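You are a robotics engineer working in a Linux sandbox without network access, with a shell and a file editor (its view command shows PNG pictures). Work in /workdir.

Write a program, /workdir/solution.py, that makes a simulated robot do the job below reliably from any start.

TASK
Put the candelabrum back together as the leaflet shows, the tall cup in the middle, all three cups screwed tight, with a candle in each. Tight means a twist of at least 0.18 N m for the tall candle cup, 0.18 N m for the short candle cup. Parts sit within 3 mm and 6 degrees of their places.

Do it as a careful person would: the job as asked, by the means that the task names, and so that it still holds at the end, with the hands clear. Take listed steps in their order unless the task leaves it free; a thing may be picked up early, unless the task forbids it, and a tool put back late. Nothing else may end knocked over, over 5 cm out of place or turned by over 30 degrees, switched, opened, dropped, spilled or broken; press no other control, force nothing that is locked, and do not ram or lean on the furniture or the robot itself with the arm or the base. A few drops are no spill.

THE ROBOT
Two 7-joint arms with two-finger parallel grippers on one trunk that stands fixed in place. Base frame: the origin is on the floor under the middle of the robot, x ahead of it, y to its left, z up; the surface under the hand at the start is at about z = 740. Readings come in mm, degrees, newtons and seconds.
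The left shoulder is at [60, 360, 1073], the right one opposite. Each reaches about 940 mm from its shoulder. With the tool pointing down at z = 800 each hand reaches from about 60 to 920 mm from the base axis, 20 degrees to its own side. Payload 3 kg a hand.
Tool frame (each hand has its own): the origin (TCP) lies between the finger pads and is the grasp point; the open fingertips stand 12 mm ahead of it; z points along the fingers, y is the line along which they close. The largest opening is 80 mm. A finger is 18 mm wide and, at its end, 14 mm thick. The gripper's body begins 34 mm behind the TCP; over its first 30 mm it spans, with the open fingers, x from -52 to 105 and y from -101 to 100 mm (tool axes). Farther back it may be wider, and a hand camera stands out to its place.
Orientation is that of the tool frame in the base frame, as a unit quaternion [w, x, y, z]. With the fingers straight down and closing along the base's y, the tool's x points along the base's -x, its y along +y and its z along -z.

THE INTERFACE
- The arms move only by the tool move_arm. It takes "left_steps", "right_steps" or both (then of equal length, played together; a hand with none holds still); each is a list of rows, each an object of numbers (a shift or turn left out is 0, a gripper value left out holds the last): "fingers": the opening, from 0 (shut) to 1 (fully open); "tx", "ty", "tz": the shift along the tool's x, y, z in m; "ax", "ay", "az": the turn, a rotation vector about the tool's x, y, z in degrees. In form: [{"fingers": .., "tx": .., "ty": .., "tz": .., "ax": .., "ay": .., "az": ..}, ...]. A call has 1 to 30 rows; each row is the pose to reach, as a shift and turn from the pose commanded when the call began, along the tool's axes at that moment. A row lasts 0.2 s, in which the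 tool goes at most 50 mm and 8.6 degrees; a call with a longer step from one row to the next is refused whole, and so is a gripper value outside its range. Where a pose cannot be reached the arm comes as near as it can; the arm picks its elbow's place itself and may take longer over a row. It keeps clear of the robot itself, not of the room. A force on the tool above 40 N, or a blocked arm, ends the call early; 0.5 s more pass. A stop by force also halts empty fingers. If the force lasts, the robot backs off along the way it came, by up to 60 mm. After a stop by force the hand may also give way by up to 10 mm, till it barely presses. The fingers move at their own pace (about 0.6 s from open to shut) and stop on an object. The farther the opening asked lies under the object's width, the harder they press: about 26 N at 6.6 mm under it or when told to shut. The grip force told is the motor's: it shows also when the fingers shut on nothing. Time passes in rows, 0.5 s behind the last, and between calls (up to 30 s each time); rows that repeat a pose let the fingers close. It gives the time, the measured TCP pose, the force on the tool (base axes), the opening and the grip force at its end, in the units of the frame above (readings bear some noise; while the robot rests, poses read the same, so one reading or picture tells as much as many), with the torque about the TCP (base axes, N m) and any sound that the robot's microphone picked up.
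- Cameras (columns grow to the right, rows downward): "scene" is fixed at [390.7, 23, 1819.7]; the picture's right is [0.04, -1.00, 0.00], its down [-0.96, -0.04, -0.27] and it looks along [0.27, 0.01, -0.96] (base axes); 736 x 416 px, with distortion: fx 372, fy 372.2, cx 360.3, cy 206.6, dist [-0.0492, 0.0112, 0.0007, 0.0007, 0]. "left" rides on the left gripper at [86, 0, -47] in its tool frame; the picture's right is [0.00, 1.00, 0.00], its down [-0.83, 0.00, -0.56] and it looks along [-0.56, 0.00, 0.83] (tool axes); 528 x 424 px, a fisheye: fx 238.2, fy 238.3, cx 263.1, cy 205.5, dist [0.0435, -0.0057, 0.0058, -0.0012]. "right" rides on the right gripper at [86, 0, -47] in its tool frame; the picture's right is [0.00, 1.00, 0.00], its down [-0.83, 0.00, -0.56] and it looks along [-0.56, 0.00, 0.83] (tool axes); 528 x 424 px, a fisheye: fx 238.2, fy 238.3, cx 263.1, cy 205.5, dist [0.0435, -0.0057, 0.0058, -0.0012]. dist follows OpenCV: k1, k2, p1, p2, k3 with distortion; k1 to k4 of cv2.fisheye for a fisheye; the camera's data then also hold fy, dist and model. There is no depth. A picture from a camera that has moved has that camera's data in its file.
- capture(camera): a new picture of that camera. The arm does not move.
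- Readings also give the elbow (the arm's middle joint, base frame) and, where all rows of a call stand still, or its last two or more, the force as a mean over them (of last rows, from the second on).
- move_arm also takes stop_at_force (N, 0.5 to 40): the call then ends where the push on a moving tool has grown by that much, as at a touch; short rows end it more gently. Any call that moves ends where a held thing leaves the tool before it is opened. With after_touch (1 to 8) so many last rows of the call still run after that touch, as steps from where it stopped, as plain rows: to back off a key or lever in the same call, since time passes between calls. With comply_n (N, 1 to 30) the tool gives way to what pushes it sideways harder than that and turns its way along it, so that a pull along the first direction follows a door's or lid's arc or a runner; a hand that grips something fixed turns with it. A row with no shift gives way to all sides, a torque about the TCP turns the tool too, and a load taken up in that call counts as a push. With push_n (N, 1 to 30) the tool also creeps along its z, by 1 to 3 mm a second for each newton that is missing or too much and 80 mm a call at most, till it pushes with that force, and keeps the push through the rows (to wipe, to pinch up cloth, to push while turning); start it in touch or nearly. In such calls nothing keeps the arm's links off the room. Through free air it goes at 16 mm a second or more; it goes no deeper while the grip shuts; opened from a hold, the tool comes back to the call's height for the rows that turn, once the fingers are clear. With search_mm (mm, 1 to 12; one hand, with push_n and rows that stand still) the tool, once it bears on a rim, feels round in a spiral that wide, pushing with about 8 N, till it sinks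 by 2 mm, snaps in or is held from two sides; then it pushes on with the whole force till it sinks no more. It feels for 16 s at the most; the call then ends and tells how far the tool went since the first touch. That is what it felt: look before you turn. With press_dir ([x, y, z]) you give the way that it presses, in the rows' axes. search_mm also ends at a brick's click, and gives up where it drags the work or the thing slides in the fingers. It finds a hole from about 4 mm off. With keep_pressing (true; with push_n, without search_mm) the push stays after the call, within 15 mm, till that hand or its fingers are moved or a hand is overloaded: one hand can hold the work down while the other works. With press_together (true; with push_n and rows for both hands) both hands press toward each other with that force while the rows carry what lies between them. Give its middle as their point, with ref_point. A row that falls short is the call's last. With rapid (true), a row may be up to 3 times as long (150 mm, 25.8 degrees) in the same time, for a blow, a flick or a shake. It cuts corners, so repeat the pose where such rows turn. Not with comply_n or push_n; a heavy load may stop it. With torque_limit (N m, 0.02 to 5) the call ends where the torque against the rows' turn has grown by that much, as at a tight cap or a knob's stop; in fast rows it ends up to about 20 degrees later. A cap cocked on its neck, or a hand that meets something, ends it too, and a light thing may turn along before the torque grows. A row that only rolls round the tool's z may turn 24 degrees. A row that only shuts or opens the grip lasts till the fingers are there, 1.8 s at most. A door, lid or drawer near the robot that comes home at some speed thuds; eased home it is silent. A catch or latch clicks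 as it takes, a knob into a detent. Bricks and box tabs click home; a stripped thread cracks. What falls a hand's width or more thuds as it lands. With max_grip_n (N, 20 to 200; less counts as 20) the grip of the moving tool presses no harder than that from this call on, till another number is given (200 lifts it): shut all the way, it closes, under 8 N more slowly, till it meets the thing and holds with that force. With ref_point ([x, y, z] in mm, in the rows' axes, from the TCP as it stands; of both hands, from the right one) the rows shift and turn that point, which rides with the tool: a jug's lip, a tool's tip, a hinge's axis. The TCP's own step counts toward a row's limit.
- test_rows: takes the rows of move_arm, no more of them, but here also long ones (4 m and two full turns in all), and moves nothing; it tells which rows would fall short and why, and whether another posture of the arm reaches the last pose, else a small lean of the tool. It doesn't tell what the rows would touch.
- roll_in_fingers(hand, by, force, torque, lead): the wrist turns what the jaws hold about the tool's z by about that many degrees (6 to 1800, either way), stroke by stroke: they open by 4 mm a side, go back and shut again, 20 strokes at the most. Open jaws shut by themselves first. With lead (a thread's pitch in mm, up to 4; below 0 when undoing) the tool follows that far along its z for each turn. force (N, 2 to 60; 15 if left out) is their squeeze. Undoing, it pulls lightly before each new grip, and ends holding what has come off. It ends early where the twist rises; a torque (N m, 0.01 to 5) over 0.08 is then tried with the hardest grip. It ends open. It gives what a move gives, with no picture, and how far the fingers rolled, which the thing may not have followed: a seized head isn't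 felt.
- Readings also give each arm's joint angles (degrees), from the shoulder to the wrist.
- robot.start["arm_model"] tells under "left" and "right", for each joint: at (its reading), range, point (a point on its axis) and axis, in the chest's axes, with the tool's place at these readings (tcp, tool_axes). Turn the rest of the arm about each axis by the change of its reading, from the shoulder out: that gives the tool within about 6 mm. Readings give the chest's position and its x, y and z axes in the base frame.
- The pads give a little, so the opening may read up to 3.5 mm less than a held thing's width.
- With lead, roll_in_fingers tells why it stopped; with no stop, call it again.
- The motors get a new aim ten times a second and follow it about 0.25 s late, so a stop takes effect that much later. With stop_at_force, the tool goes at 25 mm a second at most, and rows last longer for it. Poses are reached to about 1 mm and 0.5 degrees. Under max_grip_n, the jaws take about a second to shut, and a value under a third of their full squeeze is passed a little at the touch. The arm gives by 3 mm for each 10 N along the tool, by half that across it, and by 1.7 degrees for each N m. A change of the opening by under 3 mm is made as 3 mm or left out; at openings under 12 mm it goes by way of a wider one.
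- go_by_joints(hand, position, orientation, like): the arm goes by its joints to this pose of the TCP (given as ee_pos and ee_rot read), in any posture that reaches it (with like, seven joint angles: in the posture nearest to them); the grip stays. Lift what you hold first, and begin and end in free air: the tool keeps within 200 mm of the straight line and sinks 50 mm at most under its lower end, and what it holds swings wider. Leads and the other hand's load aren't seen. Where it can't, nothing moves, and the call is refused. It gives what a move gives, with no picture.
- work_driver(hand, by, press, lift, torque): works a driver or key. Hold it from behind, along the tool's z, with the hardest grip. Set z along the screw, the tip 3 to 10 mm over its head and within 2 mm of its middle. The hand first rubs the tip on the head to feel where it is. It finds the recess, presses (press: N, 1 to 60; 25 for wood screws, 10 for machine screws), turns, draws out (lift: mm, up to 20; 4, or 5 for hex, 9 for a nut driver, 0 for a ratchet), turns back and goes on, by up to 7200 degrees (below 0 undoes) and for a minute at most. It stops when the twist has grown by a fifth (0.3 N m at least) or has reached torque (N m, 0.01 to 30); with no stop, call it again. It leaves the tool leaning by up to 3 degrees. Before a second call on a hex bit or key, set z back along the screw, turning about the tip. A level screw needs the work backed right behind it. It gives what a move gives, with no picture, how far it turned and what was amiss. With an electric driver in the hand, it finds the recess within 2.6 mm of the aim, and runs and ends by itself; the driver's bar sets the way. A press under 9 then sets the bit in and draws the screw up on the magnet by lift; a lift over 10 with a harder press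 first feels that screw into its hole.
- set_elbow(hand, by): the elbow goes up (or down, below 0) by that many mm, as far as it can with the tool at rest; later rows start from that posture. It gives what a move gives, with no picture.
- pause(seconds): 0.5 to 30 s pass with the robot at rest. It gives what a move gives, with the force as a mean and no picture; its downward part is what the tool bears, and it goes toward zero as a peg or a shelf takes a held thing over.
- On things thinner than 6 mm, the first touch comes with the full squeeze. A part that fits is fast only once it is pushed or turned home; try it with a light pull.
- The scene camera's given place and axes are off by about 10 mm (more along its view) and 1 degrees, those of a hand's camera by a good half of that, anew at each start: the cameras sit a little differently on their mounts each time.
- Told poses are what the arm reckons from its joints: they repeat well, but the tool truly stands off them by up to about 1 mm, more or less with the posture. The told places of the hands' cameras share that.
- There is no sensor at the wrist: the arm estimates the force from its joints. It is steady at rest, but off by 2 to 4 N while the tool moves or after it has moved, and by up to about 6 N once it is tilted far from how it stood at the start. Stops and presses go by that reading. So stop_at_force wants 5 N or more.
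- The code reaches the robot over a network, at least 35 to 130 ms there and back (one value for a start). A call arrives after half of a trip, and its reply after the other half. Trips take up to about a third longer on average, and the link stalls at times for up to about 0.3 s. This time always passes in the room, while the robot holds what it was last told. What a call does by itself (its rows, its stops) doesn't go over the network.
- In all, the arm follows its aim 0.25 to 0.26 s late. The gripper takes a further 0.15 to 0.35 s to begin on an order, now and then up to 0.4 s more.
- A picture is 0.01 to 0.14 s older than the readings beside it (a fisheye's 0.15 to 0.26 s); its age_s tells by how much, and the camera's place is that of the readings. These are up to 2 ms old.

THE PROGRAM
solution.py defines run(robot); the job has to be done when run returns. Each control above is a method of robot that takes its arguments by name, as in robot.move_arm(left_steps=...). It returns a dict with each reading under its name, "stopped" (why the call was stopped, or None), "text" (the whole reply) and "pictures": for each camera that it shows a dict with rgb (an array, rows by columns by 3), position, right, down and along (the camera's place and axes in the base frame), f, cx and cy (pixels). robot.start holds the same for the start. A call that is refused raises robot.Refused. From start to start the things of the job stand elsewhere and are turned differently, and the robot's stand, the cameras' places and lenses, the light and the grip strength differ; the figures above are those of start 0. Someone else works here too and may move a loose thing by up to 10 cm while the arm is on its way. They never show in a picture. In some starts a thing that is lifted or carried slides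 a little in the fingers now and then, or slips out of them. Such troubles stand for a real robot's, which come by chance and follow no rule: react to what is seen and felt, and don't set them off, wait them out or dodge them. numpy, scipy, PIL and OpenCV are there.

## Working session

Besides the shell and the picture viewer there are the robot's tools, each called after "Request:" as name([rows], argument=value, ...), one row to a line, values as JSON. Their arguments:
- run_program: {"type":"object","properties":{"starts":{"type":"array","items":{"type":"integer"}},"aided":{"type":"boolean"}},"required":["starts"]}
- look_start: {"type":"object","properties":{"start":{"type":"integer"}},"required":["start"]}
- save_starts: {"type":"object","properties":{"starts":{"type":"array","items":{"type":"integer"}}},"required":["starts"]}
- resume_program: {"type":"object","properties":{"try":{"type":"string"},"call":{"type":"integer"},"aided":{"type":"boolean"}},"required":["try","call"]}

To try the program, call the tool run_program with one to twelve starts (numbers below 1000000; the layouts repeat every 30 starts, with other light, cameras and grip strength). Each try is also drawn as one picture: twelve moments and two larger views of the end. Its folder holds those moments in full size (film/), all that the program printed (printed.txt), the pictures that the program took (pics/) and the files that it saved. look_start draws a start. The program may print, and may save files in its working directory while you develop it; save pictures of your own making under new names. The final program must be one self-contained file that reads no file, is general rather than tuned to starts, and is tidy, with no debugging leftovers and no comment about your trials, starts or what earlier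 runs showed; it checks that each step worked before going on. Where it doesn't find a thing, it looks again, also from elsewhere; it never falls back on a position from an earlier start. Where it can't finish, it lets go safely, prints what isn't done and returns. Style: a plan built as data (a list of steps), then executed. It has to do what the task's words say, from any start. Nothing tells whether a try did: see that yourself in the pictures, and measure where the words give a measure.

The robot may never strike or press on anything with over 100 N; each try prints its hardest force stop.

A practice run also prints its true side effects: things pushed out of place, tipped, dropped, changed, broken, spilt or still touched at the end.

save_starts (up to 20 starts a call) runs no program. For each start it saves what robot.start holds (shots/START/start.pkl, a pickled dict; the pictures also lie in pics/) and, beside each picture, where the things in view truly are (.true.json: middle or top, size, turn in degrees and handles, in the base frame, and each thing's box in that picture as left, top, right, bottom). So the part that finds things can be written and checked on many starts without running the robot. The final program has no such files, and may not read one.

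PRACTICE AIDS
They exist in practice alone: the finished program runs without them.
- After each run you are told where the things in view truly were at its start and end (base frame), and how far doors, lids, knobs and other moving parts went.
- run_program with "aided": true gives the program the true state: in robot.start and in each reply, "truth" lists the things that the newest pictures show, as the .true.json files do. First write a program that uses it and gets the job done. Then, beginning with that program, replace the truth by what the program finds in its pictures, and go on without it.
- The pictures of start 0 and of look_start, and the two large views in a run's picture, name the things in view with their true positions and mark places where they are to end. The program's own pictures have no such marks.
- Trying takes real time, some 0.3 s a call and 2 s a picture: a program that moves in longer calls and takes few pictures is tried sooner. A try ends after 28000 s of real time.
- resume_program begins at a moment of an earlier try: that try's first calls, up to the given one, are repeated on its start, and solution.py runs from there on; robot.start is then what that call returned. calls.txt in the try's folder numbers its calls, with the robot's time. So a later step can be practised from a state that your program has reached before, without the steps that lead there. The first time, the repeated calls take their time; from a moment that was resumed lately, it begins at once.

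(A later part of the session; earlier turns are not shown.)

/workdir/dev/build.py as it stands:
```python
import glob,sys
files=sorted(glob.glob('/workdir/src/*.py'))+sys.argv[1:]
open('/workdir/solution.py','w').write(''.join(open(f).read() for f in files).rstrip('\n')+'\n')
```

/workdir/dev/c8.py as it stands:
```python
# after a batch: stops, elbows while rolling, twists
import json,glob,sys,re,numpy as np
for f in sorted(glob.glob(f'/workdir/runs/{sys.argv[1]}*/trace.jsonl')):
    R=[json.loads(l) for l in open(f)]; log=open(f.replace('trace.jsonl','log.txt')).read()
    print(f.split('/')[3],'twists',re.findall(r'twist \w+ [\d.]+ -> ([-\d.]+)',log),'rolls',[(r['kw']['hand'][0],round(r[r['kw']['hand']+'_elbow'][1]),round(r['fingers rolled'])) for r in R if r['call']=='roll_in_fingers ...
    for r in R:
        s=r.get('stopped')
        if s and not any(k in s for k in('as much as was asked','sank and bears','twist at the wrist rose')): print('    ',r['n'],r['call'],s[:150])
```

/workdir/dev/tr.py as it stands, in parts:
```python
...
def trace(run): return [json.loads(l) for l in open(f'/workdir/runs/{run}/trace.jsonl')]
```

Request:
run_program(starts=[232,238,163,33], aided=false)

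```text
start 232: the program ran to its end; ended at 465 s after 167 calls; force stops 0; side effects: none; picture: runs/042_start232/film.png
truly, at the start (base frame, mm): marble base middle [616.0, 249.0, 829.0], turned 7.0 degrees; bell foot middle [663.0, 559.0, 750.0], turned 22.0 degrees; fluted stem middle [653.0, 432.0, 760.0], turned -127.0 degrees; ruby glass ball middle [610.0, 371.0, 754.0], turned -50.0 degrees; beaded collar middle [745.0, 365.0, 745.0], turned 81.0 degrees; cross arm middle [808.0, 412.0, 753.0], turned -90.0 degrees; spool neck middle [463.0, 211.0, 749.0], turned -27.0 degrees; drip pan middle [482.0, 96.0, 745.0], turned 1.0 degrees; dinner candle middle [604.0, 42.0, 773.0], turned -1.0 degrees; drip pan middle [617.0, 113.0, 745.0], turned -2.0 degrees; dinner candle middle [512.0, -105.0, 773.0], turned -2.0 degrees; drip pan middle [794.0, 243.0, 745.0], turned -9.0 degrees; dinner candle middle [598.0, -140.0, 773.0], turned -44.0 degrees; tall candle cup middle [834.0, 160.0, 755.0], turned -172.0 degrees; short candle cup middle [656.0, -31.0, 758.0], turned 77.0 degrees; short candle cup middle [681.0, -104.0, 758.0], turned -40.0 degrees
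truly, at the end (base frame, mm): marble base middle [616.0, 249.0, 829.0], turned 7.0 degrees; bell foot middle [616.0, 249.0, 785.0], turned 25.0 degrees; fluted stem middle [616.0, 249.0, 815.0], turned -168.0 degrees; ruby glass ball middle [394.0, 121.0, 758.0], turned 134.0 degrees; beaded collar middle [745.0, 365.0, 745.0], turned 81.0 degrees; cross arm middle [808.0, 412.0, 753.0], turned -90.0 degrees; spool neck middle [459.0, 340.0, 749.0], turned -27.0 degrees; drip pan middle [483.0, 97.0, 745.0], turned 1.0 degrees; dinner candle middle [604.0, 42.0, 773.0], turned -1.0 degrees; drip pan middle [617.0, 113.0, 745.0], turned -2.0 degrees; dinner candle middle [512.0, -105.0, 773.0], turned -2.0 degrees; drip pan middle [794.0, 243.0, 745.0], turned -9.0 degrees; dinner candle middle [598.0, -140.0, 773.0], turned -44.0 degrees; tall candle cup middle [834.0, 160.0, 755.0], turned -172.0 degrees; short candle cup middle [656.0, -31.0, 758.0], turned 77.0 degrees; short candle cup middle [681.0, -104.0, 758.0], turned -40.0 degrees
harness: spool neck there is no free spot for the spool neck
harness: fluted stem there is no free spot for the fluted stem
Trying again: the ruby glass ball slipped out of the fingers.
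Trying again: the ruby glass ball lies otherwise than it seemed to.
Trying again: the ruby glass ball slipped out of the fingers.
Trying again: the ruby glass ball lies otherwise than it seemed to.
Trying again: there is no free way for the right hand.
Trying again: there is no free way for the right hand.
Trying again: there is no free way for the right hand.
Trying again: there is no free way for the right hand.
Trying again: there is no free way for the right hand.
Trying again: there is no free way for the right hand.
Trying again: there is no free way for the right hand.
Trying again: there is no free way for the right hand.
Gave up: it went wrong too often. Not done: put the ruby glass ball (middle); put the beaded collar (middle); put the cross arm (middle); put the spool neck (middle); put the drip pan (middle); put the tall candle cup (middle); tighten the tall candle cup (middle); put the drip pan (side); put the drip pan (side); put the short candle cup (side); tighten the short candle cup (side); put the short candle cup (side); tighten the short candle cup (side); put the candle (side); put the candle (side); put the candle (middle).
calls 167 t 464.5 real 946

start 238: the program ran to its end; ended at 1072 s after 458 calls; force stops 0; side effects: none; picture: runs/042_start238/film.png
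truly, at the start (base frame, mm): marble base middle [610.0, 265.0, 829.0], turned -90.0 degrees; bell foot middle [612.0, 399.0, 750.0], turned 35.0 degrees; fluted stem middle [777.0, 307.0, 760.0], turned -9.0 degrees; ruby glass ball middle [483.0, 309.0, 754.0], turned -158.0 degrees; beaded collar middle [452.0, 181.0, 745.0], turned -36.0 degrees; cross arm middle [664.0, 566.0, 753.0], turned -22.0 degrees; spool neck middle [495.0, 468.0, 749.0], turned 81.0 degrees; drip pan middle [616.0, 108.0, 745.0], turned 136.0 degrees; dinner candle middle [718.0, 321.0, 773.0], turned 170.0 degrees; drip pan middle [669.0, -38.0, 745.0], turned 70.0 degrees; dinner candle middle [841.0, 14.0, 773.0], turned -35.0 degrees; drip pan middle [501.0, 46.0, 745.0], turned -86.0 degrees; dinner candle middle [488.0, -37.0, 773.0], turned 151.0 degrees; tall candle cup middle [744.0, 242.0, 755.0], turned -114.0 degrees; short candle cup middle [774.0, 166.0, 758.0], turned -147.0 degrees; short candle cup middle [606.0, -23.0, 758.0], turned 90.0 degrees
truly, at the end (base frame, mm): marble base middle [610.0, 265.0, 829.0], turned -90.0 degrees; bell foot middle [610.0, 264.0, 785.0], turned 41.0 degrees; fluted stem middle [610.0, 264.0, 815.0], turned 15.0 degrees; ruby glass ball middle [609.0, 264.0, 849.0], turned -154.0 degrees; beaded collar middle [609.0, 265.0, 868.0], turned -32.0 degrees; cross arm middle [609.0, 265.0, 886.0], turned 78.0 degrees; spool neck middle [609.0, 264.0, 894.0], turned 79.0 degrees; drip pan middle [609.0, 264.0, 908.0], turned 124.0 degrees; dinner candle middle [592.0, 182.0, 939.0], turned 173.0 degrees; drip pan middle [627.0, 348.0, 890.0], turned -16.0 degrees; dinner candle middle [610.0, 265.0, 966.0], turned -23.0 degrees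; drip pan middle [592.0, 182.0, 890.0], turned 19.0 degrees; dinner candle middle [626.0, 348.0, 939.0], turned 154.0 degrees; tall candle cup middle [610.0, 265.0, 929.0], turned -172.0 degrees; short candle cup middle [627.0, 348.0, 907.0], turned -164.0 degrees; short candle cup middle [592.0, 182.0, 907.0], turned 62.0 degrees
harness: spool neck there is no free spot for the spool neck
harness: fluted stem there is no free spot for the fluted stem
Trying again: the tall candle cup isn't where it was.
Trying again: the drip pan slipped out of the fingers.
The candelabrum is put together.
calls 458 t 1072.2 real 2463

start 163: the program ran to its end; ended at 1106 s after 470 calls; force stops 0; side effects: none; picture: runs/042_start163/film.png
truly, at the start (base frame, mm): marble base middle [584.0, 214.0, 829.0], turned 88.0 degrees; bell foot middle [383.0, 138.0, 750.0], turned -3.0 degrees; fluted stem middle [586.0, 461.0, 760.0], turned -135.0 degrees; ruby glass ball middle [561.0, 368.0, 754.0], turned -150.0 degrees; beaded collar middle [494.0, 376.0, 745.0], turned 37.0 degrees; cross arm middle [777.0, 299.0, 753.0], turned -69.0 degrees; spool neck middle [446.0, 240.0, 749.0], turned -150.0 degrees; drip pan middle [413.0, -9.0, 745.0], turned 103.0 degrees; dinner candle middle [894.0, -29.0, 773.0], turned 18.0 degrees; drip pan middle [622.0, -64.0, 745.0], turned 50.0 degrees; dinner candle middle [669.0, -157.0, 773.0], turned -71.0 degrees; drip pan middle [519.0, -74.0, 745.0], turned -3.0 degrees; dinner candle middle [846.0, -236.0, 773.0], turned 130.0 degrees; tall candle cup middle [598.0, 25.0, 755.0], turned -175.0 degrees; short candle cup middle [746.0, 77.0, 758.0], turned -38.0 degrees; short candle cup middle [646.0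, -234.0, 758.0], turned -104.0 degrees
truly, at the end (base frame, mm): marble base middle [583.0, 213.0, 829.0], turned 87.0 degrees; bell foot middle [584.0, 213.0, 785.0], turned -5.0 degrees; fluted stem middle [583.0, 214.0, 815.0], turned -39.0 degrees; ruby glass ball middle [584.0, 213.0, 849.0], turned -153.0 degrees; beaded collar middle [583.0, 213.0, 868.0], turned 34.0 degrees; cross arm middle [584.0, 213.0, 886.0], turned -107.0 degrees; drip pan middle [560.0, 133.0, 890.0], turned 103.0 degrees; dinner candle middle [584.0, 213.0, 966.0], turned 10.0 degrees; drip pan middle [584.0, 213.0, 908.0], turned 48.0 degrees; dinner candle middle [560.0, 132.0, 939.0], turned -73.0 degrees; drip pan middle [608.0, 295.0, 890.0], turned 10.0 degrees; dinner candle middle [609.0, 294.0, 939.0], turned 127.0 degrees; tall candle cup middle [583.0, 213.0, 929.0], turned 167.0 degrees; short candle cup middle [608.0, 295.0, 907.0], turned -55.0 degrees; short candle cup middle [559.0, 132.0, 907.0], turned -122.0 degrees; knurled nut middle [610.0, -522.0, 832.0], turned -90.0 degrees
harness: spool neck no hand has room x
harness: fluted stem there is no free spot for the fluted stem
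Trying again: the drip pan isn't where it was.
Trying again: the drip pan isn't where it was.
The candelabrum is put together.
calls 470 t 1106.4 real 2527

start 33: the program ran to its end; ended at 1005 s after 445 calls; force stops 0; side effects: none; picture: runs/042_start33/film.png
truly, at the start (base frame, mm): marble base middle [702.0, 250.0, 829.0], turned -72.0 degrees; bell foot middle [522.0, 131.0, 750.0], turned 75.0 degrees; fluted stem middle [685.0, 563.0, 760.0], turned 86.0 degrees; ruby glass ball middle [635.0, 376.0, 754.0], turned -172.0 degrees; beaded collar middle [862.0, 202.0, 745.0], turned 50.0 degrees; cross arm middle [829.0, 485.0, 753.0], turned 112.0 degrees; spool neck middle [631.0, 481.0, 749.0], turned 49.0 degrees; drip pan middle [719.0, 388.0, 745.0], turned -143.0 degrees; dinner candle middle [833.0, 304.0, 773.0], turned 73.0 degrees; drip pan middle [611.0, 0.0, 745.0], turned -170.0 degrees; dinner candle middle [598.0, -240.0, 773.0], turned -20.0 degrees; drip pan middle [440.0, 111.0, 745.0], turned 164.0 degrees; dinner candle middle [879.0, -74.0, 773.0], turned -169.0 degrees; tall candle cup middle [798.0, 116.0, 755.0], turned 52.0 degrees; short candle cup middle [637.0, 65.0, 758.0], turned 127.0 degrees; short candle cup middle [711.0, -135.0, 758.0], turned 79.0 degrees
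truly, at the end (base frame, mm): marble base middle [673.0, 250.0, 829.0], turned -77.0 degrees; bell foot middle [672.0, 250.0, 785.0], turned 79.0 degrees; fluted stem middle [673.0, 250.0, 815.0], turned 1.0 degrees; ruby glass ball middle [673.0, 250.0, 849.0], turned -168.0 degrees; beaded collar middle [673.0, 250.0, 868.0], turned 54.0 degrees; cross arm middle [673.0, 250.0, 886.0], turned 78.0 degrees; spool neck middle [673.0, 250.0, 894.0], turned -67.0 degrees; drip pan middle [673.0, 250.0, 908.0], turned -139.0 degrees; dinner candle middle [656.0, 166.0, 939.0], turned 77.0 degrees; drip pan middle [657.0, 167.0, 890.0], turned -45.0 degrees; dinner candle middle [690.0, 332.0, 939.0], turned -16.0 degrees; drip pan middle [691.0, 333.0, 890.0], turned 48.0 degrees; dinner candle middle [672.0, 250.0, 966.0], turned -151.0 degrees; tall candle cup middle [673.0, 250.0, 929.0], turned -128.0 degrees; short candle cup middle [690.0, 333.0, 907.0], turned 116.0 degrees; short candle cup middle [656.0, 167.0, 907.0], turned 68.0 degrees
harness: spool neck there is no free spot for the spool neck
harness: fluted stem there is no free spot for the fluted stem
The candelabrum is put together.
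calls 445 t 1004.9 real 2313
```

```bash
cd /workdir && python dev/build.py && md5sum solution.py /tmp/solution_e5.py && /tmp/py dev/c8.py 042 | cut -c1-260; grep -E "^[0-9]+ |Trying|ERR" /tmp/dry_all.txt | cut -c1-60 | paste - - | head -20
```

```text
ac34722402cfd850cd0780d5221404a4  solution.py
ac34722402cfd850cd0780d5221404a4  /tmp/solution_e5.py
042_start163 twists ['0.28', '0.23', '0.27'] rolls [('l', 333, 720), ('l', 330, 385), ('l', 354, 720), ('l', 349, 396), ('r', -193, 720), ('r', -196, 393)]
     35 move_arm stopped in row 4 (left hand): the held thing left the tool; the commanded pose is now the measured one
042_start232 twists [] rolls []
     96 move_arm stopped in row 5 (left hand): the held thing left the tool; the commanded pose is now the measured one
     152 move_arm stopped in row 8 (left hand): the held thing left the tool; the commanded pose is now the measured one
042_start238 twists ['0.34', '0.34', '0.33'] rolls [('l', 347, 720), ('l', 342, 371), ('l', 371, 720), ('l', 360, 356), ('l', 330, 720), ('l', 322, 381)]
     270 move_arm stopped in row 4 (left hand): the held thing left the tool; the commanded pose is now the measured one
042_start33 twists ['0.28', '0.22', '0.21'] rolls [('l', 353, 720), ('l', 345, 396), ('l', 377, 720), ('l', 361, 367), ('l', 331, 720), ('l', 315, 393)]
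0 ok t=824 calls=313 pics=72 resets=15 cpu=54 worst=(17, 1, 	1 ok t=793 calls=300 pics=72 resets=10 cpu=58 worst=(12, 1, 
2 ok t=797 calls=300 pics=72 resets=10 cpu=95 worst=(15, 2, 	3 ok t=841 calls=326 pics=75 resets=17 cpu=65 worst=(6, 2, [
4 ok t=850 calls=321 pics=75 resets=15 cpu=151 worst=(12, 2,	5 ok t=828 calls=316 pics=75 resets=11 cpu=143 worst=(12, 2,
6 ok t=832 calls=313 pics=75 resets=11 cpu=119 worst=(7, 2, 	7 ok t=810 calls=310 pics=75 resets=12 cpu=89 worst=(14, 1, 
8 ok t=888 calls=357 pics=84 resets=18 cpu=297 worst=(-5, 3,	9 ok t=828 calls=318 pics=75 resets=14 cpu=80 worst=(17, 1, 
10 ok t=811 calls=311 pics=75 resets=11 cpu=263 worst=(7, 2,	11 ok t=909 calls=359 pics=84 resets=18 cpu=214 worst=(-1, 1
12 ok t=840 calls=321 pics=72 resets=21 cpu=99 worst=(37, 8,	13 ok t=826 calls=321 pics=75 resets=15 cpu=110 worst=(28, 2
14 ok t=854 calls=327 pics=75 resets=17 cpu=134 worst=(12, 1	15 ok t=851 calls=326 pics=75 resets=17 cpu=112 worst=(23, 2
16 ok t=805 calls=305 pics=72 resets=13 cpu=54 worst=(10, 1,	17 ok t=839 calls=320 pics=75 resets=15 cpu=77 worst=(9, 1, 
18 ok t=911 calls=352 pics=78 resets=23 cpu=83 worst=(34, 0,	19 ok t=905 calls=350 pics=81 resets=17 cpu=111 worst=(6, 2,
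20 ok t=881 calls=339 pics=78 resets=18 cpu=62 worst=(32, 3,	21 ok t=917 calls=363 pics=84 resets=21 cpu=191 worst=(12, 1
22 ok t=835 calls=318 pics=75 resets=14 cpu=99 worst=(10, 2,	23 ok t=804 calls=306 pics=72 resets=13 cpu=55 worst=(17, 1,
24 ok t=840 calls=326 pics=75 resets=18 cpu=82 worst=(55, 0,	25 ok t=817 calls=310 pics=75 resets=10 cpu=64 worst=(43, 8,
26 ok t=874 calls=331 pics=74 resets=17 cpu=71 worst=(42, 1,	27 ok t=858 calls=333 pics=72 resets=25 cpu=54 worst=(29, 2,
28 ok t=814 calls=311 pics=75 resets=11 cpu=68 worst=(10, 2,	29 ok t=845 calls=317 pics=75 resets=12 cpu=73 worst=(18, 4,
```

```bash
cd /workdir && awk -F'[][ ]' '$2>=88' runs/042_start232/log.txt | cut -c1-190 | head -60; python - <<'E'
import json
R=[json.loads(l) for l in open('/workdir/runs/042_start232/trace.jsonl')]
for r in R[150:]:
    print(r['n'],r['call'][:7],'L',r['left_ee_pos'],'R',r['right_ee_pos'],r['right_joint angles'])
E
```

```text
[88 t=198]    is_seated fluted stem@[615.8, 248.5, 795.0] view -> True
[88 t=198] pick left ruby glass ball@[610.5, 370.3, 740.0] [610.5, 370.3, 757.0, 60.0, 0.0]
[94 t=209]    lower [609.7, 370.0, 757.0, 60.0, 0.0] 10 -> 0.20
[95 t=211] mount left put the ruby glass ball (middle) [615.7, 248.4, 936.2, 63.7, 0.1]
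[96 t=212]   !! mount Dropped the ruby glass ball slipped out of the fingers
[99 t=218]    put lost ruby glass ball@[609.3, 370.7, 740.0] -> ruby glass ball@[619.0, 356.2, 748.7] [0.37 0.72 0.59]
[99 t=218] pick left ruby glass ball@[619.0, 356.2, 748.7] [624.7, 367.2, 761.6, -117.2, 24.0]
[103 t=228]    put loose ruby glass ball@[619.0, 356.2, 748.7] -> ruby glass ball@[610.2, 368.3, 757.4] [ 0.94 -0.34  0.  ]
[103 t=228]   !! pick Upset the ruby glass ball lies otherwise than it seemed to
[104 t=230] pick left ruby glass ball@[610.2, 368.3, 757.4] [623.3, 363.5, 763.9, -110.1, 0.0]
[108 t=245]    put loose ruby glass ball@[610.2, 368.3, 757.4] -> ruby glass ball@[611.0, 371.0, 757.4] [ 0.91 -0.4   0.  ]
[110 t=249]    lower [623.8, 365.4, 763.9, -113.8, 0.0] 10 -> -0.30
[111 t=251] put_down left
[113 t=260]    hold changed ruby glass ball@[0.6, -14.0, 6.2] ruby glass ball@[0.6, -13.7, 6.2] [-0. -0. -0.]
[115 t=264]    lower [399.3, 179.9, 761.1, -150.0, 0.0] 5 -> 5.00
[117 t=267] pick right ruby glass ball@[393.3, 192.2, 757.4] [400.7, 179.6, 763.3, 120.2, 24.0]
[128 t=304]    put loose ruby glass ball@[393.3, 192.2, 757.4] -> ruby glass ball@[394.8, 197.0, 757.4] [ 0.5  -0.86  0.  ]
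[130 t=308]    lower [402.1, 184.4, 763.3, 120.2, 24.0] 10 -> 0.26
[131 t=310] put_down right
[135 t=318]    hold changed ruby glass ball@[-10.6, -0.0, 11.6] ruby glass ball@[-8.9, 1.4, 9.8] [-0.   0.1  0. ]
[137 t=322]    lower [458.4, -14.5, 754.6, 120.0, -44.0] 5 -> 2.30
[138 t=323]    put loose ruby glass ball@[457.8, -15.4, 743.7] -> ruby glass ball@[457.8, -15.4, 740.0] [0. 0. 1.]
[139 t=324] pick left ruby glass ball@[457.8, -15.4, 740.0] [457.8, -15.4, 757.0, -15.0, 0.0]
[148 t=345]    put loose ruby glass ball@[457.8, -15.4, 740.0] -> ruby glass ball@[458.1, -12.6, 740.0] [0. 0. 1.]
[150 t=349]    lower [458.1, -12.6, 757.0, -15.0, 0.0] 10 -> 0.00
[151 t=351] mount left put the ruby glass ball (middle) [615.6, 248.5, 936.0, -11.3, 0.1]
[152 t=353]   !! mount Dropped the ruby glass ball slipped out of the fingers
[155 t=357]    put lost ruby glass ball@[458.7, -11.7, 740.0] -> ruby glass ball@[401.3, 111.9, 748.7] [-0.51  0.63  0.59]
[155 t=357] pick right ruby glass ball@[401.3, 111.9, 748.7] [392.3, 123.0, 760.4, 129.0, -44.0]
[162 t=376]   !! pick Upset the ruby glass ball lies otherwise than it seemed to
[163 t=378] pick left ruby glass ball@[382.9, 111.0, 757.4] [393.4, 121.1, 763.3, -135.9, 24.0]
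[163 t=378]   !! pick NoWay there is no free way for the right hand
[164 t=397] pick left ruby glass ball@[382.9, 111.0, 757.4] [393.4, 121.1, 763.3, -135.9, 24.0]
[164 t=397]   !! pick NoWay there is no free way for the right hand
[165 t=415] pick left ruby glass ball@[382.9, 111.0, 757.4] [393.4, 121.1, 763.3, -135.9, 24.0]
[165 t=415]   !! pick NoWay there is no free way for the right hand
[166 t=434] pick left ruby glass ball@[382.9, 111.0, 757.4] [393.4, 121.1, 763.3, -135.9, 24.0]
[166 t=434]   !! pick NoWay there is no free way for the right hand
[166 t=434] pick left ruby glass ball@[382.9, 111.0, 757.4] [393.4, 121.1, 763.3, -135.9, 24.0]
[166 t=434]   !! pick NoWay there is no free way for the right hand
[166 t=434] pick left ruby glass ball@[382.9, 111.0, 757.4] [393.4, 121.1, 763.3, -135.9, 24.0]
[166 t=434]   !! pick NoWay there is no free way for the right hand
[166 t=434] pick left ruby glass ball@[382.9, 111.0, 757.4] [393.4, 121.1, 763.3, -135.9, 24.0]
[166 t=434]   !! pick NoWay there is no free way for the right hand
[166 t=434] pick left ruby glass ball@[382.9, 111.0, 757.4] [393.4, 121.1, 763.3, -135.9, 24.0]
[166 t=434]   !! pick NoWay there is no free way for the right hand
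151 move_ar L [457.9, -12.5, 757.0] R [379.5, -479.7, 1099.6] [-3.4, -40.4, -15.0, 150.3, -10.1, 69.3, -11.3]
152 move_ar L [458.7, -11.7, 975.7] R [379.6, -479.7, 1099.6] [-3.4, -40.4, -15.0, 150.3, -10.1, 69.3, -11.4]
153 move_ar L [458.5, -11.3, 1030.9] R [379.5, -479.6, 1099.6] [-3.4, -40.4, -15.0, 150.3, -10.1, 69.3, -11.3]
154 move_ar L [436.9, 8.6, 989.8] R [379.5, -479.6, 1099.6] [-3.4, -40.4, -15.0, 150.3, -10.1, 69.3, -11.4]Traceback (most recent call last):
  File "<stdin>", line 4, in <module>
KeyError: 'left_ee_pos'
```

```bash
cd /workdir && md5sum solution.py /tmp/solution_e5.py && wc -l src/*.py && cat src/e_arm.py
```

```text
ac34722402cfd850cd0780d5221404a4  solution.py
ac34722402cfd850cd0780d5221404a4  /tmp/solution_e5.py
    91 src/a_head.py
   149 src/b_parts.py
   445 src/c_vision.py
    63 src/d_room.py
   145 src/e_arm.py
   141 src/f_hand.py
   226 src/g_bench.py
   318 src/h_lookout.py
   289 src/i_worker.py
   252 src/j_plan.py
  2119 total
# ---------------------------------------------------------------- the arms
# A pose is (x, y, z, yaw, pitch): the fingers close along a level line, and lean toward yaw by
# pitch. Yaw isn't wrapped, so it also tells which way the wrist is wound.

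def tool_axes(poses):
    yaw, pitch = np.radians(poses[..., 3:4]), np.radians(poses[..., 4:5])
    ahead = np.concatenate([np.cos(yaw), np.sin(yaw), 0 * yaw], -1)
    return np.stack([-np.cos(pitch) * ahead - np.sin(pitch) * UP, np.cross(UP, ahead),
                     np.sin(pitch) * ahead - np.cos(pitch) * UP], -1)


def raised(pose, by):
    return pose + np.array([0.0, 0.0, by, 0.0, 0.0])


def between(waypoints, step=14.0, spin=7.0):
    """Poses along the straight legs through these waypoints, without the first."""
    legs = []
    for a, b in zip(waypoints, waypoints[1:]):
        count = max(np.linalg.norm(b[:3] - a[:3]) / step, np.linalg.norm(b[3:] - a[3:]) / spin, 1)
        legs.append(np.linspace(a, b, int(np.ceil(count)) + 1)[1:])
    return np.vstack(legs)


def finger_balls(opening):
    """Balls (x, y, z, radius with a margin) that cover the fingers, in the tool frame."""
    return np.array([(x, side * (opening / 2 + out), z, 5.5) for side in (1, -1) for x in (-6, 0, 6)
                     for out, z in ((3, 9), (11, 9), (11, 0), (17, -10), (23, -22), (23, -30))])


PALM_BALLS = np.array(
    [(x, y, -45, 17) for x in (-13, 0, 13) for y in np.linspace(-90, 90, 13)]
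    + [(0, y, z, 31) for y in np.linspace(-78, 78, 7) for z in (-68, -95)]
    + [(-43, y, z, 14) for y in (-8, 8) for z in (-49, -61, -73)]
    + [(45, 0, -77, 14), (60, 0, -70, 14)]
    + [ball for y in (-7, 7) for ball in ((88, y, -52, 15), (97, y, -66, 17))]
    + [(0, y, -128, 40) for y in (-62, 62)] + [(0, 0, z, 58) for z in (-130, -170, -210, -250)], float)


class Arm:
    """The kinematics of one arm."""

    def __init__(self, name, start):
        model, chest = start["arm_model"][name], np.array(start["chest axes"], float)
        self.inward = -1.0 if name == "left" else 1.0
        self.first = np.array(model["at"], float)
        self.points = np.array(start["chest position"]) + np.array(model["point"]) @ chest
        self.axes = np.array(model["axis"]) @ chest
        self.axes /= np.linalg.norm(self.axes, axis=1, keepdims=True)
        self.tcp = np.array(start[name + "_ee_pos"], float)
        self.rot = matrix_of(start[name + "_ee_rot"])
        self.shoulder = self.points[0]
        self.limits = np.array(model["range"], float) + (6, -6)
        self.limits[3] = 41, 172
        self.limits[4] = -110, 110
        self.limits[6] += 7, -7

    def chain(self, angles):
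        """Points on the joints' axes, these axes, the TCP and the tool's axes, for many postures."""
        rot, shift = np.eye(3), np.zeros((len(angles), 3))
        points, axes = [], []
        for point, axis, angle in zip(self.points, self.axes, np.radians(angles - self.first).T):
            points.append(rot @ point + shift)
            cross = np.cross(np.eye(3), axis)
            rot = rot @ (np.eye(3) + np.sin(angle)[:, None, None] * cross
                         + (1 - np.cos(angle))[:, None, None] * (cross @ cross))
            axes.append(rot @ axis)
            shift = points[-1] - rot @ point
        return np.stack(points, 1), np.stack(axes, 1), rot @ self.tcp + shift, rot @ self.rot

    def improve(self, angles, poses, locked=()):
        """The least change of the joints toward these poses, and what they missed them by."""
        points, axes, tcp, rot = self.chain(angles)
        miss = np.c_[poses[:, :3] - tcp, 150 * np.cross(rot, tool_axes(poses), axis=1).sum(2)]
        slopes = np.concatenate([np.cross(axes, tcp[:, None] - points), 300 * axes], 2)
        slopes[:, list(locked)] = 0.0
        step = np.linalg.solve(slopes @ slopes.transpose(0, 2, 1) + 30 * np.eye(7),
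                               slopes @ miss[..., None])[..., 0]
        step /= np.maximum(1, np.abs(step).max(1, keepdims=True) / 0.35)
        return angles + np.degrees(step), np.linalg.norm(miss, axis=1)

    def solve(self, poses, slack=0.0):
        """The usual postures for these poses, and which of them the arm reaches with room to spare.

        In them the elbow is up, and the upper arm never points outward.
        """
        flange = poses[:, :3] - 207 * tool_axes(poses)[..., 2] - self.shoulder
        bearing = np.degrees(np.arctan2(flange[:, 1], flange[:, 0]))
        angles = np.tile([0.0, 10.0, 0.0, 115.0, 0.0, 55.0, 0.0], (len(poses), 1))
        angles[:, 0] = (bearing * self.inward).clip(3) * self.inward * np.sign(self.axes[0, 2])
        angles[:, 6] = (poses[:, 3] - bearing) * np.sign(self.axes[6, 2])
        for _ in range(16):
            angles, miss = self.improve(angles, poses, locked=[0])
            angles[:, 3] = angles[:, 3].clip(33, 178)
        within = (angles > self.limits[:, 0] - slack) & (angles < self.limits[:, 1] + slack)
        wrist_steady = (np.abs(angles[:, 4]) < 70) | (angles[:, 5] > 20)
        return angles, within.all(1) & wrist_steady & (miss < 1.5)

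    def follow(self, angles, pose):
        """The posture that the robot itself takes for a pose close by; it drifts from the usual one."""
        for _ in range(2):
            angles = self.improve(angles[None], pose[None])[0][0]
        return angles

    def has_drifted(self, angles, usual):
        """Whether the elbow is far from its usual place, or sticks out to the side more than usual."""
        now, meant = self.chain(np.array([angles, usual]))[0][:, 3] - self.shoulder
        sticks_out = -self.inward * now[1] > max(48, 12 - self.inward * meant[1])
        return sticks_out or np.linalg.norm(now - meant) > 45

    def link_balls(self, angles):
        """Balls that cover the wrist, the forearm and the elbow in these postures."""
        points, axes, tcp, rot = self.chain(angles)
        wrist, elbow = points[:, 5], points[:, 3]
        back = axes[:, 4] * np.sign(((elbow - wrist) * axes[:, 4]).sum(1, keepdims=True))
        side = axes[:, 5] * self.inward * np.sign(self.axes[5, 1])
        middles = [(wrist + tcp - 207 * rot[..., 2]) / 2] + [
            wrist + along * back + out * side
            for along, out in ((0, 0), (0, 72), (65, 80), (130, 72), (195, 40), (260, 0), (340, 0))]
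        middles += [elbow + 58 * axes[:, 3], elbow - 58 * axes[:, 3]]
        radii = np.tile([68.0, 72, 76, 72, 70, 75, 80, 85, 62, 62], (len(angles), 1))
        return np.dstack([np.stack(middles, 1), radii])

    def wound_up(self, pose):
        """The pose, turned so far clockwise that the wrist has no half turn left that way."""
        limit = (self.limits[6] * np.sign(self.axes[6, 2])).min()
        return np.r_[pose[:3], yaw_of(pose[:3] - self.shoulder) + limit + 70, pose[4]]

    def within_reach(self, pose):
        """The pose, shifted level if the arm would have to stretch or fold up for it."""
        flange = pose[:3] - 207 * tool_axes(pose)[:, 2] - self.shoulder
        out = np.hypot(*flange[:2])
        wanted = np.clip(out, 340 if flange[2] < 170 else 290, 84 + np.sqrt(700 ** 2 - flange[2] ** 2))
        return pose + np.r_[flange[:2] / out * (wanted - out), 0, 0, 0]


def distance_to(cylinders, points):
    """How far each point is from the nearest of these upright cylinders."""
    nearest = np.full(points.shape[:-1], 500.0)
    for x, y, radius, top in cylinders:
        aside = np.hypot(points[..., 0] - x, points[..., 1] - y) - radius
        nearest = np.minimum(nearest, np.hypot(aside.clip(0), (points[..., 2] - top).clip(0)))
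    return nearest
```

```bash
cd /workdir && cat src/f_hand.py
```

```text
SPARE = 16.0                    # how much wider than a part the fingers open for it


class Hand:
    """One arm with its gripper and camera."""

    def __init__(self, robot, reading, name):
        self.robot, self.reading, self.name = robot, reading, name
        self.arm, self.eye = Arm(name, robot.start), Eye()
        self.held = None            # the part in the fingers
        self.hold = None            # a copy of that part, placed in the tool frame

    @property
    def pos(self):
        return np.array(self.reading[self.name + "_ee_pos"], float)

    @property
    def rot(self):
        return matrix_of(self.reading[self.name + "_ee_rot"])

    @property
    def angles(self):
        return np.array(self.reading[self.name + "_joint angles"], float)

    @property
    def opening(self):
        return float(self.reading[self.name + "_gripper_width"])

    @property
    def pose(self):
        rot = self.rot
        yaw = yaw_of(np.cross(rot[:, 1], UP))
        wound = yaw_of(self.pos - self.arm.shoulder) + self.angles[6] * np.sign(self.arm.axes[6, 2])
        pitch = np.degrees(np.arctan2(rot[:, 2] @ heading(yaw), -rot[2, 2]))
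        return np.r_[self.pos, wound + wrap(yaw - wound), pitch]

    def call(self, control, **arguments):
        """Runs one of the robot's controls; tells why it stopped, if it did."""
        try:
            self.reading.update(getattr(self.robot, control)(**arguments))
        except self.robot.Refused as refusal:
            raise Upset(f"the robot refused: {refusal}") from refusal
        stop = self.reading["stopped"]
        if self.held and (self.opening < 0.4 * self.held.kind.width or "left the tool" in (stop or "")):
            raise Dropped(self.let_slip())
        return stop

    def rows(self, rows, **options):
        return self.call("move_arm", **{self.name + "_steps": rows}, **options)

    def move(self, *waypoints, pace=36.0, opening=None, **options):
        """Goes along straight legs, so many mm to a row; tells why it stopped, if it did."""
        poses = between([self.pose, *np.repeat(waypoints, 2, axis=0)], pace, 7.5)
        fingers = {} if opening is None else {"fingers": min(1.0, opening / 80)}
        for batch in np.array_split(poses, -(-len(poses) // 26)):
            steps = np.c_[(batch[:, :3] - self.pos) @ self.rot / 1000, turn_of(self.rot.T @ tool_axes(batch))]
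            stop = self.rows([dict(zip(("tx", "ty", "tz", "ax", "ay", "az"), step), **fingers)
                              for step in steps.tolist()], **options)
            if stop:
                return stop
        return None

    def go(self, *waypoints, **options):
        """A move through free air."""
        stop = self.move(*waypoints, **options)
        if stop:
            raise Upset(f"the {self.name} hand was stopped on its way: {stop}")

    def lower(self, pose, force, pace=4.0):
        """Goes slowly toward the pose till it touches something; tells how far it fell short."""
        self.move(pose, pace=pace, stop_at_force=force)
        return self.pos[2] - pose[2]

    def take_posture(self, angles):
        """Swings the elbow round while the tool stays where it is."""
        stop = self.call("go_by_joints", hand=self.name, position=self.pos.tolist(),
                         orientation=list(self.reading[self.name + "_ee_rot"]), like=angles.tolist())
        if stop:
            raise Upset(f"the {self.name} arm was stopped: {stop}")

    def grip(self, opening, **options):
        self.rows([{"fingers": float(min(1.0, opening / 80))}], **options)

    def roll(self, by):
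        """Turns the tool clockwise about its axis; tells the step, the yaw and the torque after it."""
        self.rows([{"az": by}])
        return by, self.pose[3], self.reading[self.name + "_ft_torque"][2]

    def look(self):
        picture = self.robot.capture(camera=self.name)["pictures"][self.name]
        return View(self.eye, picture, self.pos, self.rot, self.opening, self.held and self.carried())

    def carried(self):
        """The held part where it is now."""
        return self.hold.riding(self.pos, self.rot)

    def let_slip(self):
        """Notes that the held part is gone from the fingers; returns it."""
        part, self.held, self.hold = self.held, None, None
        below = resting(part.kind, self.pos)
        part.pos, part.rot, part.state, part.tumbled = below.pos, below.rot, "lost", True
        return part

    def release(self):
        """Opens the fingers; returns the part that they held."""
        part, carried, opening = self.held, self.carried(), opening_for(self.hold)
        self.held = self.hold = None
        part.pos, part.rot, part.state = carried.pos, carried.rot, "loose"
        part.moves += 1
        self.grip(opening)
        return part


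def askew(hold):
    """The angle between the held part's axis and the faces of the fingers."""
    return np.degrees(np.arcsin(min(1.0, abs(hold.rot[1, 2]))))


def by_ends(hold):
    return askew(hold) > 60


def width_of(hold):
    """The opening at which the fingers meet the part."""
    angle = np.radians(askew(hold))
    return hold.kind.height if by_ends(hold) else (hold.kind.width + 18 * np.sin(angle)) / np.cos(angle)


def opening_for(hold):
    return min(80.0, width_of(hold) + SPARE)


def hold_of(part, pose):
    """The part in the tool frame once the fingers have shut on it at this pose, and centred it."""
    axes = tool_axes(pose)
    hold = replace(part, pos=(part.pos - pose[:3]) @ axes, rot=axes.T @ part.rot, state="held")
    gripped = hold.middle if by_ends(hold) else hold.at((0, 0, -hold.pos @ hold.rot[:, 2]))
    hold.pos[1] -= gripped[1]
    return hold
```

```bash
cd /workdir && cat src/g_bench.py && cat src/a_head.py
```

```text
# ---------------------------------------------------------------- getting about

PARKED = {"left": np.array([370.0, 400.0, 1100.0, 0.0, 0.0]),
          "right": np.array([380.0, -480.0, 1100.0, 0.0, 0.0])}
YAWS = np.arange(-270, 271, 15)
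HALF_TURNS = np.arange(-360, 361, 180)
PITCHES = (0, 12, -12, 24, -24, -35, -30, -47)  # of grasps on parts that stand
TIPPING_PITCHES = (24, -48, 20, 29, -44, -53)   # and of those that stand a lying part up
FINE_YAWS = np.arange(-270, 271, 5)
FINE_PITCHES = sorted(range(-64, 45, 4), key=abs)


def grasp_poses(part, yaws, pitch, grip, aside=0.0):
    """Poses that take the part so far over its foot, and so far aside of the middle of the pads."""
    poses = np.array([(0.0, 0.0, 0.0, yaw, pitch) for yaw in np.ravel(yaws)])
    across, closing, along = np.moveaxis(tool_axes(poses), 2, 0)
    aim = part.middle if by_ends(hold_of(part, poses[0])) else part.at((0, 0, grip))
    poses[:, :3] = aim - (5 if part.stands else 6.5) * along + aside * np.cross(closing, UP)
    poses[:, 2] = np.maximum(poses[:, 2], part.span[0] + 2.2 - 12 * along[:, 2] + 9 * np.abs(across[:, 2]))
    return poses


def grasp_sets(part, fine=False):
    """Sets of like poses that take the part, the most useful first; fine ones serve in tight places.

    A part that lies is best taken aslant, to be stood up. Else it's taken from above to be laid
    elsewhere: by its sides, by its ends or askew.
    """
    kind, pitches = part.kind, FINE_PITCHES if fine else PITCHES
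    if part.stands:
        yaws = FINE_YAWS if fine else YAWS
        if kind is ARM:
            yaws = yaw_of(part.rot[:, 0]) + np.add.outer(HALF_TURNS, np.arange(-36, 37, 6 if fine else 12))
        sets = [(yaws, pitch, kind.grip, aside) for aside in ((0, 4, -4) if fine else (0,))
                for pitch in pitches]
    else:
        to_top = yaw_of(part.rot[:, 2])
        sets = [(to_top + HALF_TURNS[int(pitch > 0)::2], pitch, kind.grip) for pitch in TIPPING_PITCHES]
        turned = ([0], [90], [18, -18], [36, -36]) if part.tilt > 75 else ([0],)
        sets += [(to_top + np.add.outer(HALF_TURNS, by), pitch, grip)
                 for by in turned for grip in (kind.grip, *kind.other_grips) for pitch in pitches]
    for arguments in sets:
        yield grasp_poses(part, *arguments)


def hover_over(part):
    """How far over the grasp the fingers are clear of the part, and the camera has it in view."""
    top = TABLE + ROD.height if part.kind is BASE else part.span[1]
    return max(40.0, top + 25 - part.at((0, 0, part.kind.grip))[2])


def upright_pitch(hold):
    """The pitch at which the held part stands upright; held by its ends, it never does."""
    return 180.0 if by_ends(hold) else float(np.degrees(np.arctan2(-hold.rot[0, 2], -hold.rot[2, 2])))


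def resting_pitches(part, hold):
    """The pitches at which the held part may be let go: upright, so that it falls upright, or as it lay."""
    upright = upright_pitch(hold)
    pitches = [pitch for pitch in dict.fromkeys(np.clip(upright, (-72, -55, -44), (48, 29, 24)))
               if abs(pitch - upright) < 0.7 * part.kind.tipping and askew(hold) < 10]
    if not part.stands:
        pitches.append(0.0 if by_ends(hold) else upright - np.sign(upright) * max(part.kind.tilts))
    return pitches


def held_at(hold, foot, yaw):
    """The pose that brings the held part, upright, with its foot to this point."""
    pose = np.array([0.0, 0.0, 0.0, yaw, upright_pitch(hold)])
    pose[:3] = foot - tool_axes(pose) @ hold.pos
    return pose


def set_down_at(hold, spot, yaw, pitch):
    """The pose at which the held part touches the table with its middle over this spot."""
    pose = np.array([0.0, 0.0, 0.0, yaw, pitch])
    there = hold.riding(np.zeros(3), tool_axes(pose))
    pose[:3] = *(spot - there.middle)[:2], TABLE - there.span[0]
    return pose


def routes(arm, start, goal, lowest):
    """Ways from start to goal: up, across and down.

    Some level the tool on top, and some halt there to turn the wrist.
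    """
    if apart(start, goal) < 25:
        yield [goal]
    in_front = arm.shoulder + 480 * heading(20 * arm.inward)
    for height in np.arange(max(start[2], goal[2], lowest), 1135, 30):
        for level in (False, True) if max(abs(start[4]), abs(goal[4])) > 22 else (False,):
            ends = [arm.within_reach(np.r_[pose[:2], height, pose[3], 0 if level else pose[4]])
                    for pose in (start, goal)]
            up, down = ([raised(pose, min(45, height - pose[2]))] if level else [] for pose in (start, goal))
            yield [*up, *ends, *down, goal]
            for halt in ((start + goal) / 2, in_front):
                swings = [yaw_of(halt[:3] - arm.shoulder) - yaw_of(end[:3] - arm.shoulder) for end in ends]
                halts = [arm.within_reach(np.r_[halt[:2], height, end[3] + swing, end[4]])
                         for end, swing in zip(ends, swings)]
                yield [*up, ends[0], *halts, ends[1], *down, goal]


class Bench:
    """What is known of the table, and how the hands get about over it."""

    def __init__(self, robot):
        reading = dict(robot.start)
        self.left, self.right = self.hands = [Hand(robot, reading, name) for name in HANDS]
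        self.parts = []
        self.room = None
        self.hard_pressed = False       # whether the usual grasps and margins have left no way

    @property
    def least_gap(self):
        """The clearance that a pose needs; the balls that stand for the hand are 5 mm too large."""
        return -3.0 if self.hard_pressed else 1.0

    def other(self, hand):
        return self.right if hand is self.left else self.left

    def standing(self, but=None):
        """All parts that no hand holds."""
        return [part for part in self.parts if part.state != "held" and part is not but]

    def clearance(self, hand, poses, opening, parts, hold=None, target=None, slack=0.0):
        """The room left around the hand, its load and its arm at each pose; -100 if out of reach.

        The target is a part that only the fingers may touch. Slack widens the joints' limits.
        """
        angles, reached = hand.arm.solve(poses, slack)
        gaps = np.full(len(poses), -100.0)
        if not reached.any():
            return gaps
        poses, links = poses[reached], hand.arm.link_balls(angles[reached])
        tips = finger_balls(opening)
        if hold is not None:
            points = hold.at(hold.kind.points[::5])
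            tips = np.vstack([tips, np.c_[points, np.full(len(points), 3.0)]])
        balls = np.vstack([tips, PALM_BALLS])
        middles = poses[:, None, :3] + balls[:, :3] @ tool_axes(poses).transpose(0, 2, 1)
        middles = np.concatenate([middles, links[..., :3]], 1)
        distance = distance_to([c for part in parts for c in columns(part)], middles)
        if self.room:
            distance = np.minimum(distance, self.room.distance(middles))
        body = distance[:, len(tips):]
        np.minimum(body, middles[:, len(tips):, 2] - TABLE, out=body)
        idle = self.other(hand)
        parked = PARKED[idle.name]
        for *middle, radius in [(*raised(parked, 70)[:3], 125),
                                *idle.arm.link_balls(idle.arm.solve(parked[None])[0])[0]]:
            np.minimum(body, np.linalg.norm(middles[:, len(tips):] - middle, axis=2) - radius, out=body)
        if target is not None:
            palm = slice(len(tips), len(balls))
            to_target = cKDTree(target.at(target.kind.points)).query(middles[:, palm])[0]
            distance[:, palm][to_target < balls[palm, 3] - 2] = 0.0
        gaps[reached] = (distance - np.r_[balls[:, 3], links[0, :, 3]]).min(1)
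        return gaps

    def easy(self, hand, poses, lift, opening, parts, sweep=(), hold=None, target=None):
        """Those of the poses that the hand can get to and go down to, each with its least clearance.

        They also have room to turn by the angles of the sweep. Roomy ones that need little turning
        come first.
        """
        ways = [raised(poses, lift * share) for share in (0.0, 0.4, 1.0)]
        ways += [poses + (0, 0, 0, by, 0) for by in sweep]
        gaps = self.clearance(hand, np.vstack(ways), opening, parts, hold, target)
        gaps = gaps.reshape(len(ways), -1).min(0)
        turning = (np.abs(poses[:, 3] - hand.pose[3])
                   + 0.5 * np.abs(poses[:, 3] - yaw_of(poses[0, :3] - hand.arm.shoulder)))
        cut_off = []
        for index in np.argsort(turning / 22 - np.minimum(gaps, 18)):
            if gaps[index] > self.least_gap and all(abs(poses[index, 3] - yaw) > 20 for yaw in cut_off):
                if any(self.free_routes(hand, PARKED[hand.name], ways[2][index], opening, parts, hold)):
                    yield poses[index], gaps[index]
                else:
                    cut_off.append(poses[index, 3])

    def free_routes(self, hand, start, goal, opening, parts, hold, slack=0.0):
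        """Routes that have room all along, each better than the one before."""
        at_ends = self.clearance(hand, np.array([start, goal]), opening, parts, hold, slack=slack)
        lowest = TABLE + 100 + (hold.at(hold.kind.points)[:, 2].max() if hold else 0)
        best = -np.inf
        for route in routes(hand.arm, start, goal, lowest):
            poses = between([start, *route])
            if 25 - 0.25 * len(poses) < best:
                continue
            gaps = self.clearance(hand, poses, opening, parts, hold, slack=slack)
            off = [np.linalg.norm((poses - end) * (1, 1, 0, 1.5, 1.5), axis=1) for end in (start, goal)]
            if at_ends[0] == -100:
                gaps[(gaps == -100) & (np.linalg.norm(poses - start, axis=1) < 60)] = 25
            excused = np.max([(25 - max(gap, 0)) * ramp(d, 70, 10) for gap, d in zip(at_ends, off)], 0)
            score = min(25, (gaps + excused.clip(0)).min()) - 0.25 * len(poses)
            if gaps.min() >= max(min(self.least_gap - 1, *at_ends) - 1, -20) and score > best:
                best = score
                yield route

    def travel(self, hand, goal, opening=None):
        """Goes to the goal by a free route, the other hand parked."""
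        idle, parked = self.other(hand), PARKED[hand.name]
        if goal is not parked and apart(idle.pos, PARKED[idle.name]) > 30:
            self.travel(idle, PARKED[idle.name])
        width = max(hand.opening, opening or 0)
        for stops in ((hand.pose, goal), (hand.pose, parked, goal)):
            legs = [list(self.free_routes(hand, *ends, width, self.standing(), hand.hold, slack=1.5))
                    for ends in zip(stops, stops[1:])]
            if all(legs):
                break
        else:
            raise NoWay(f"there is no free way for the {hand.name} hand")
        route = [corner for leg in legs for corner in leg[-1]]
        options = dict(pace=34.0 if hand.held else 42.0, opening=opening)
        ahead, angles = [], hand.angles
        for start, corner in zip([hand.pose, *route], route):
            poses = between([start, corner])
            gaps = self.clearance(hand, poses, width, self.standing(), hand.hold)
            for pose, usual, gap in zip(poses, hand.arm.solve(poses)[0], gaps):
                angles = hand.arm.follow(angles, pose)
                if gap > 15 and hand.arm.has_drifted(angles, usual):
                    hand.go(*ahead, pose, **options)
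                    hand.take_posture(usual)
                    ahead, angles = [], usual
            ahead.append(corner)
        hand.go(*ahead, **options)


"""Puts the candelabrum together as its leaflet shows.

The hand cameras survey the table, calibrate themselves on what they see and find each part by
fitting its outline. A list of steps is then worked off; every grasp and path is tested against
a model of the arm and the room, and every step is checked by sight or touch.
Lengths are in mm, angles in degrees, forces in N.
"""
from contextlib import suppress
from dataclasses import dataclass, field, replace
from itertools import islice

import cv2
import numpy as np
from scipy import ndimage
from scipy.optimize import least_squares
from scipy.spatial import cKDTree
from scipy.spatial.transform import Rotation

TABLE = 740.0
UP = np.array([0.0, 0.0, 1.0])
HANDS = ("left", "right")


class Upset(Exception):
    """Something isn't as expected; the step is to be tried again."""


class NoWay(Upset):
    """The hand has no free way to where it should go."""


class Stuck(Upset):
    """There seems to be no way to go on, with the things as they are thought to lie."""


class Dropped(Upset):
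    """A part has slipped out of the fingers."""

    def __init__(self, part):
        super().__init__(f"the {part.kind.name} slipped out of the fingers")
        self.part = part


class Failed(Exception):
    """A step that can't be finished."""


# ---------------------------------------------------------------- geometry

def turn(vector):
    """The rotation matrix of a rotation vector in degrees."""
    return Rotation.from_rotvec(vector, degrees=True).as_matrix()


def turn_of(matrix):
    return Rotation.from_matrix(matrix).as_rotvec(degrees=True)


def matrix_of(quaternion):
    return Rotation.from_quat(np.roll(quaternion, -1)).as_matrix()


def heading(yaw):
    return np.array([np.cos(np.radians(yaw)), np.sin(np.radians(yaw)), 0.0])


def yaw_of(vector):
    return float(np.degrees(np.arctan2(vector[1], vector[0])))


def wrap(angle):
    return (angle + 180.0) % 360.0 - 180.0


def apart(a, b):
    """The distance of two points as seen from above."""
    return float(np.hypot(a[0] - b[0], a[1] - b[1]))


def ramp(value, low, high):
    return np.clip((value - low) / (high - low), 0.0, 1.0)


def disc(radius):
    return cv2.getStructuringElement(cv2.MORPH_ELLIPSE, (2 * radius + 1, 2 * radius + 1))


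def opened(mask, radius):
    return cv2.morphologyEx(mask.astype(np.uint8), cv2.MORPH_OPEN, disc(radius)) > 0
```

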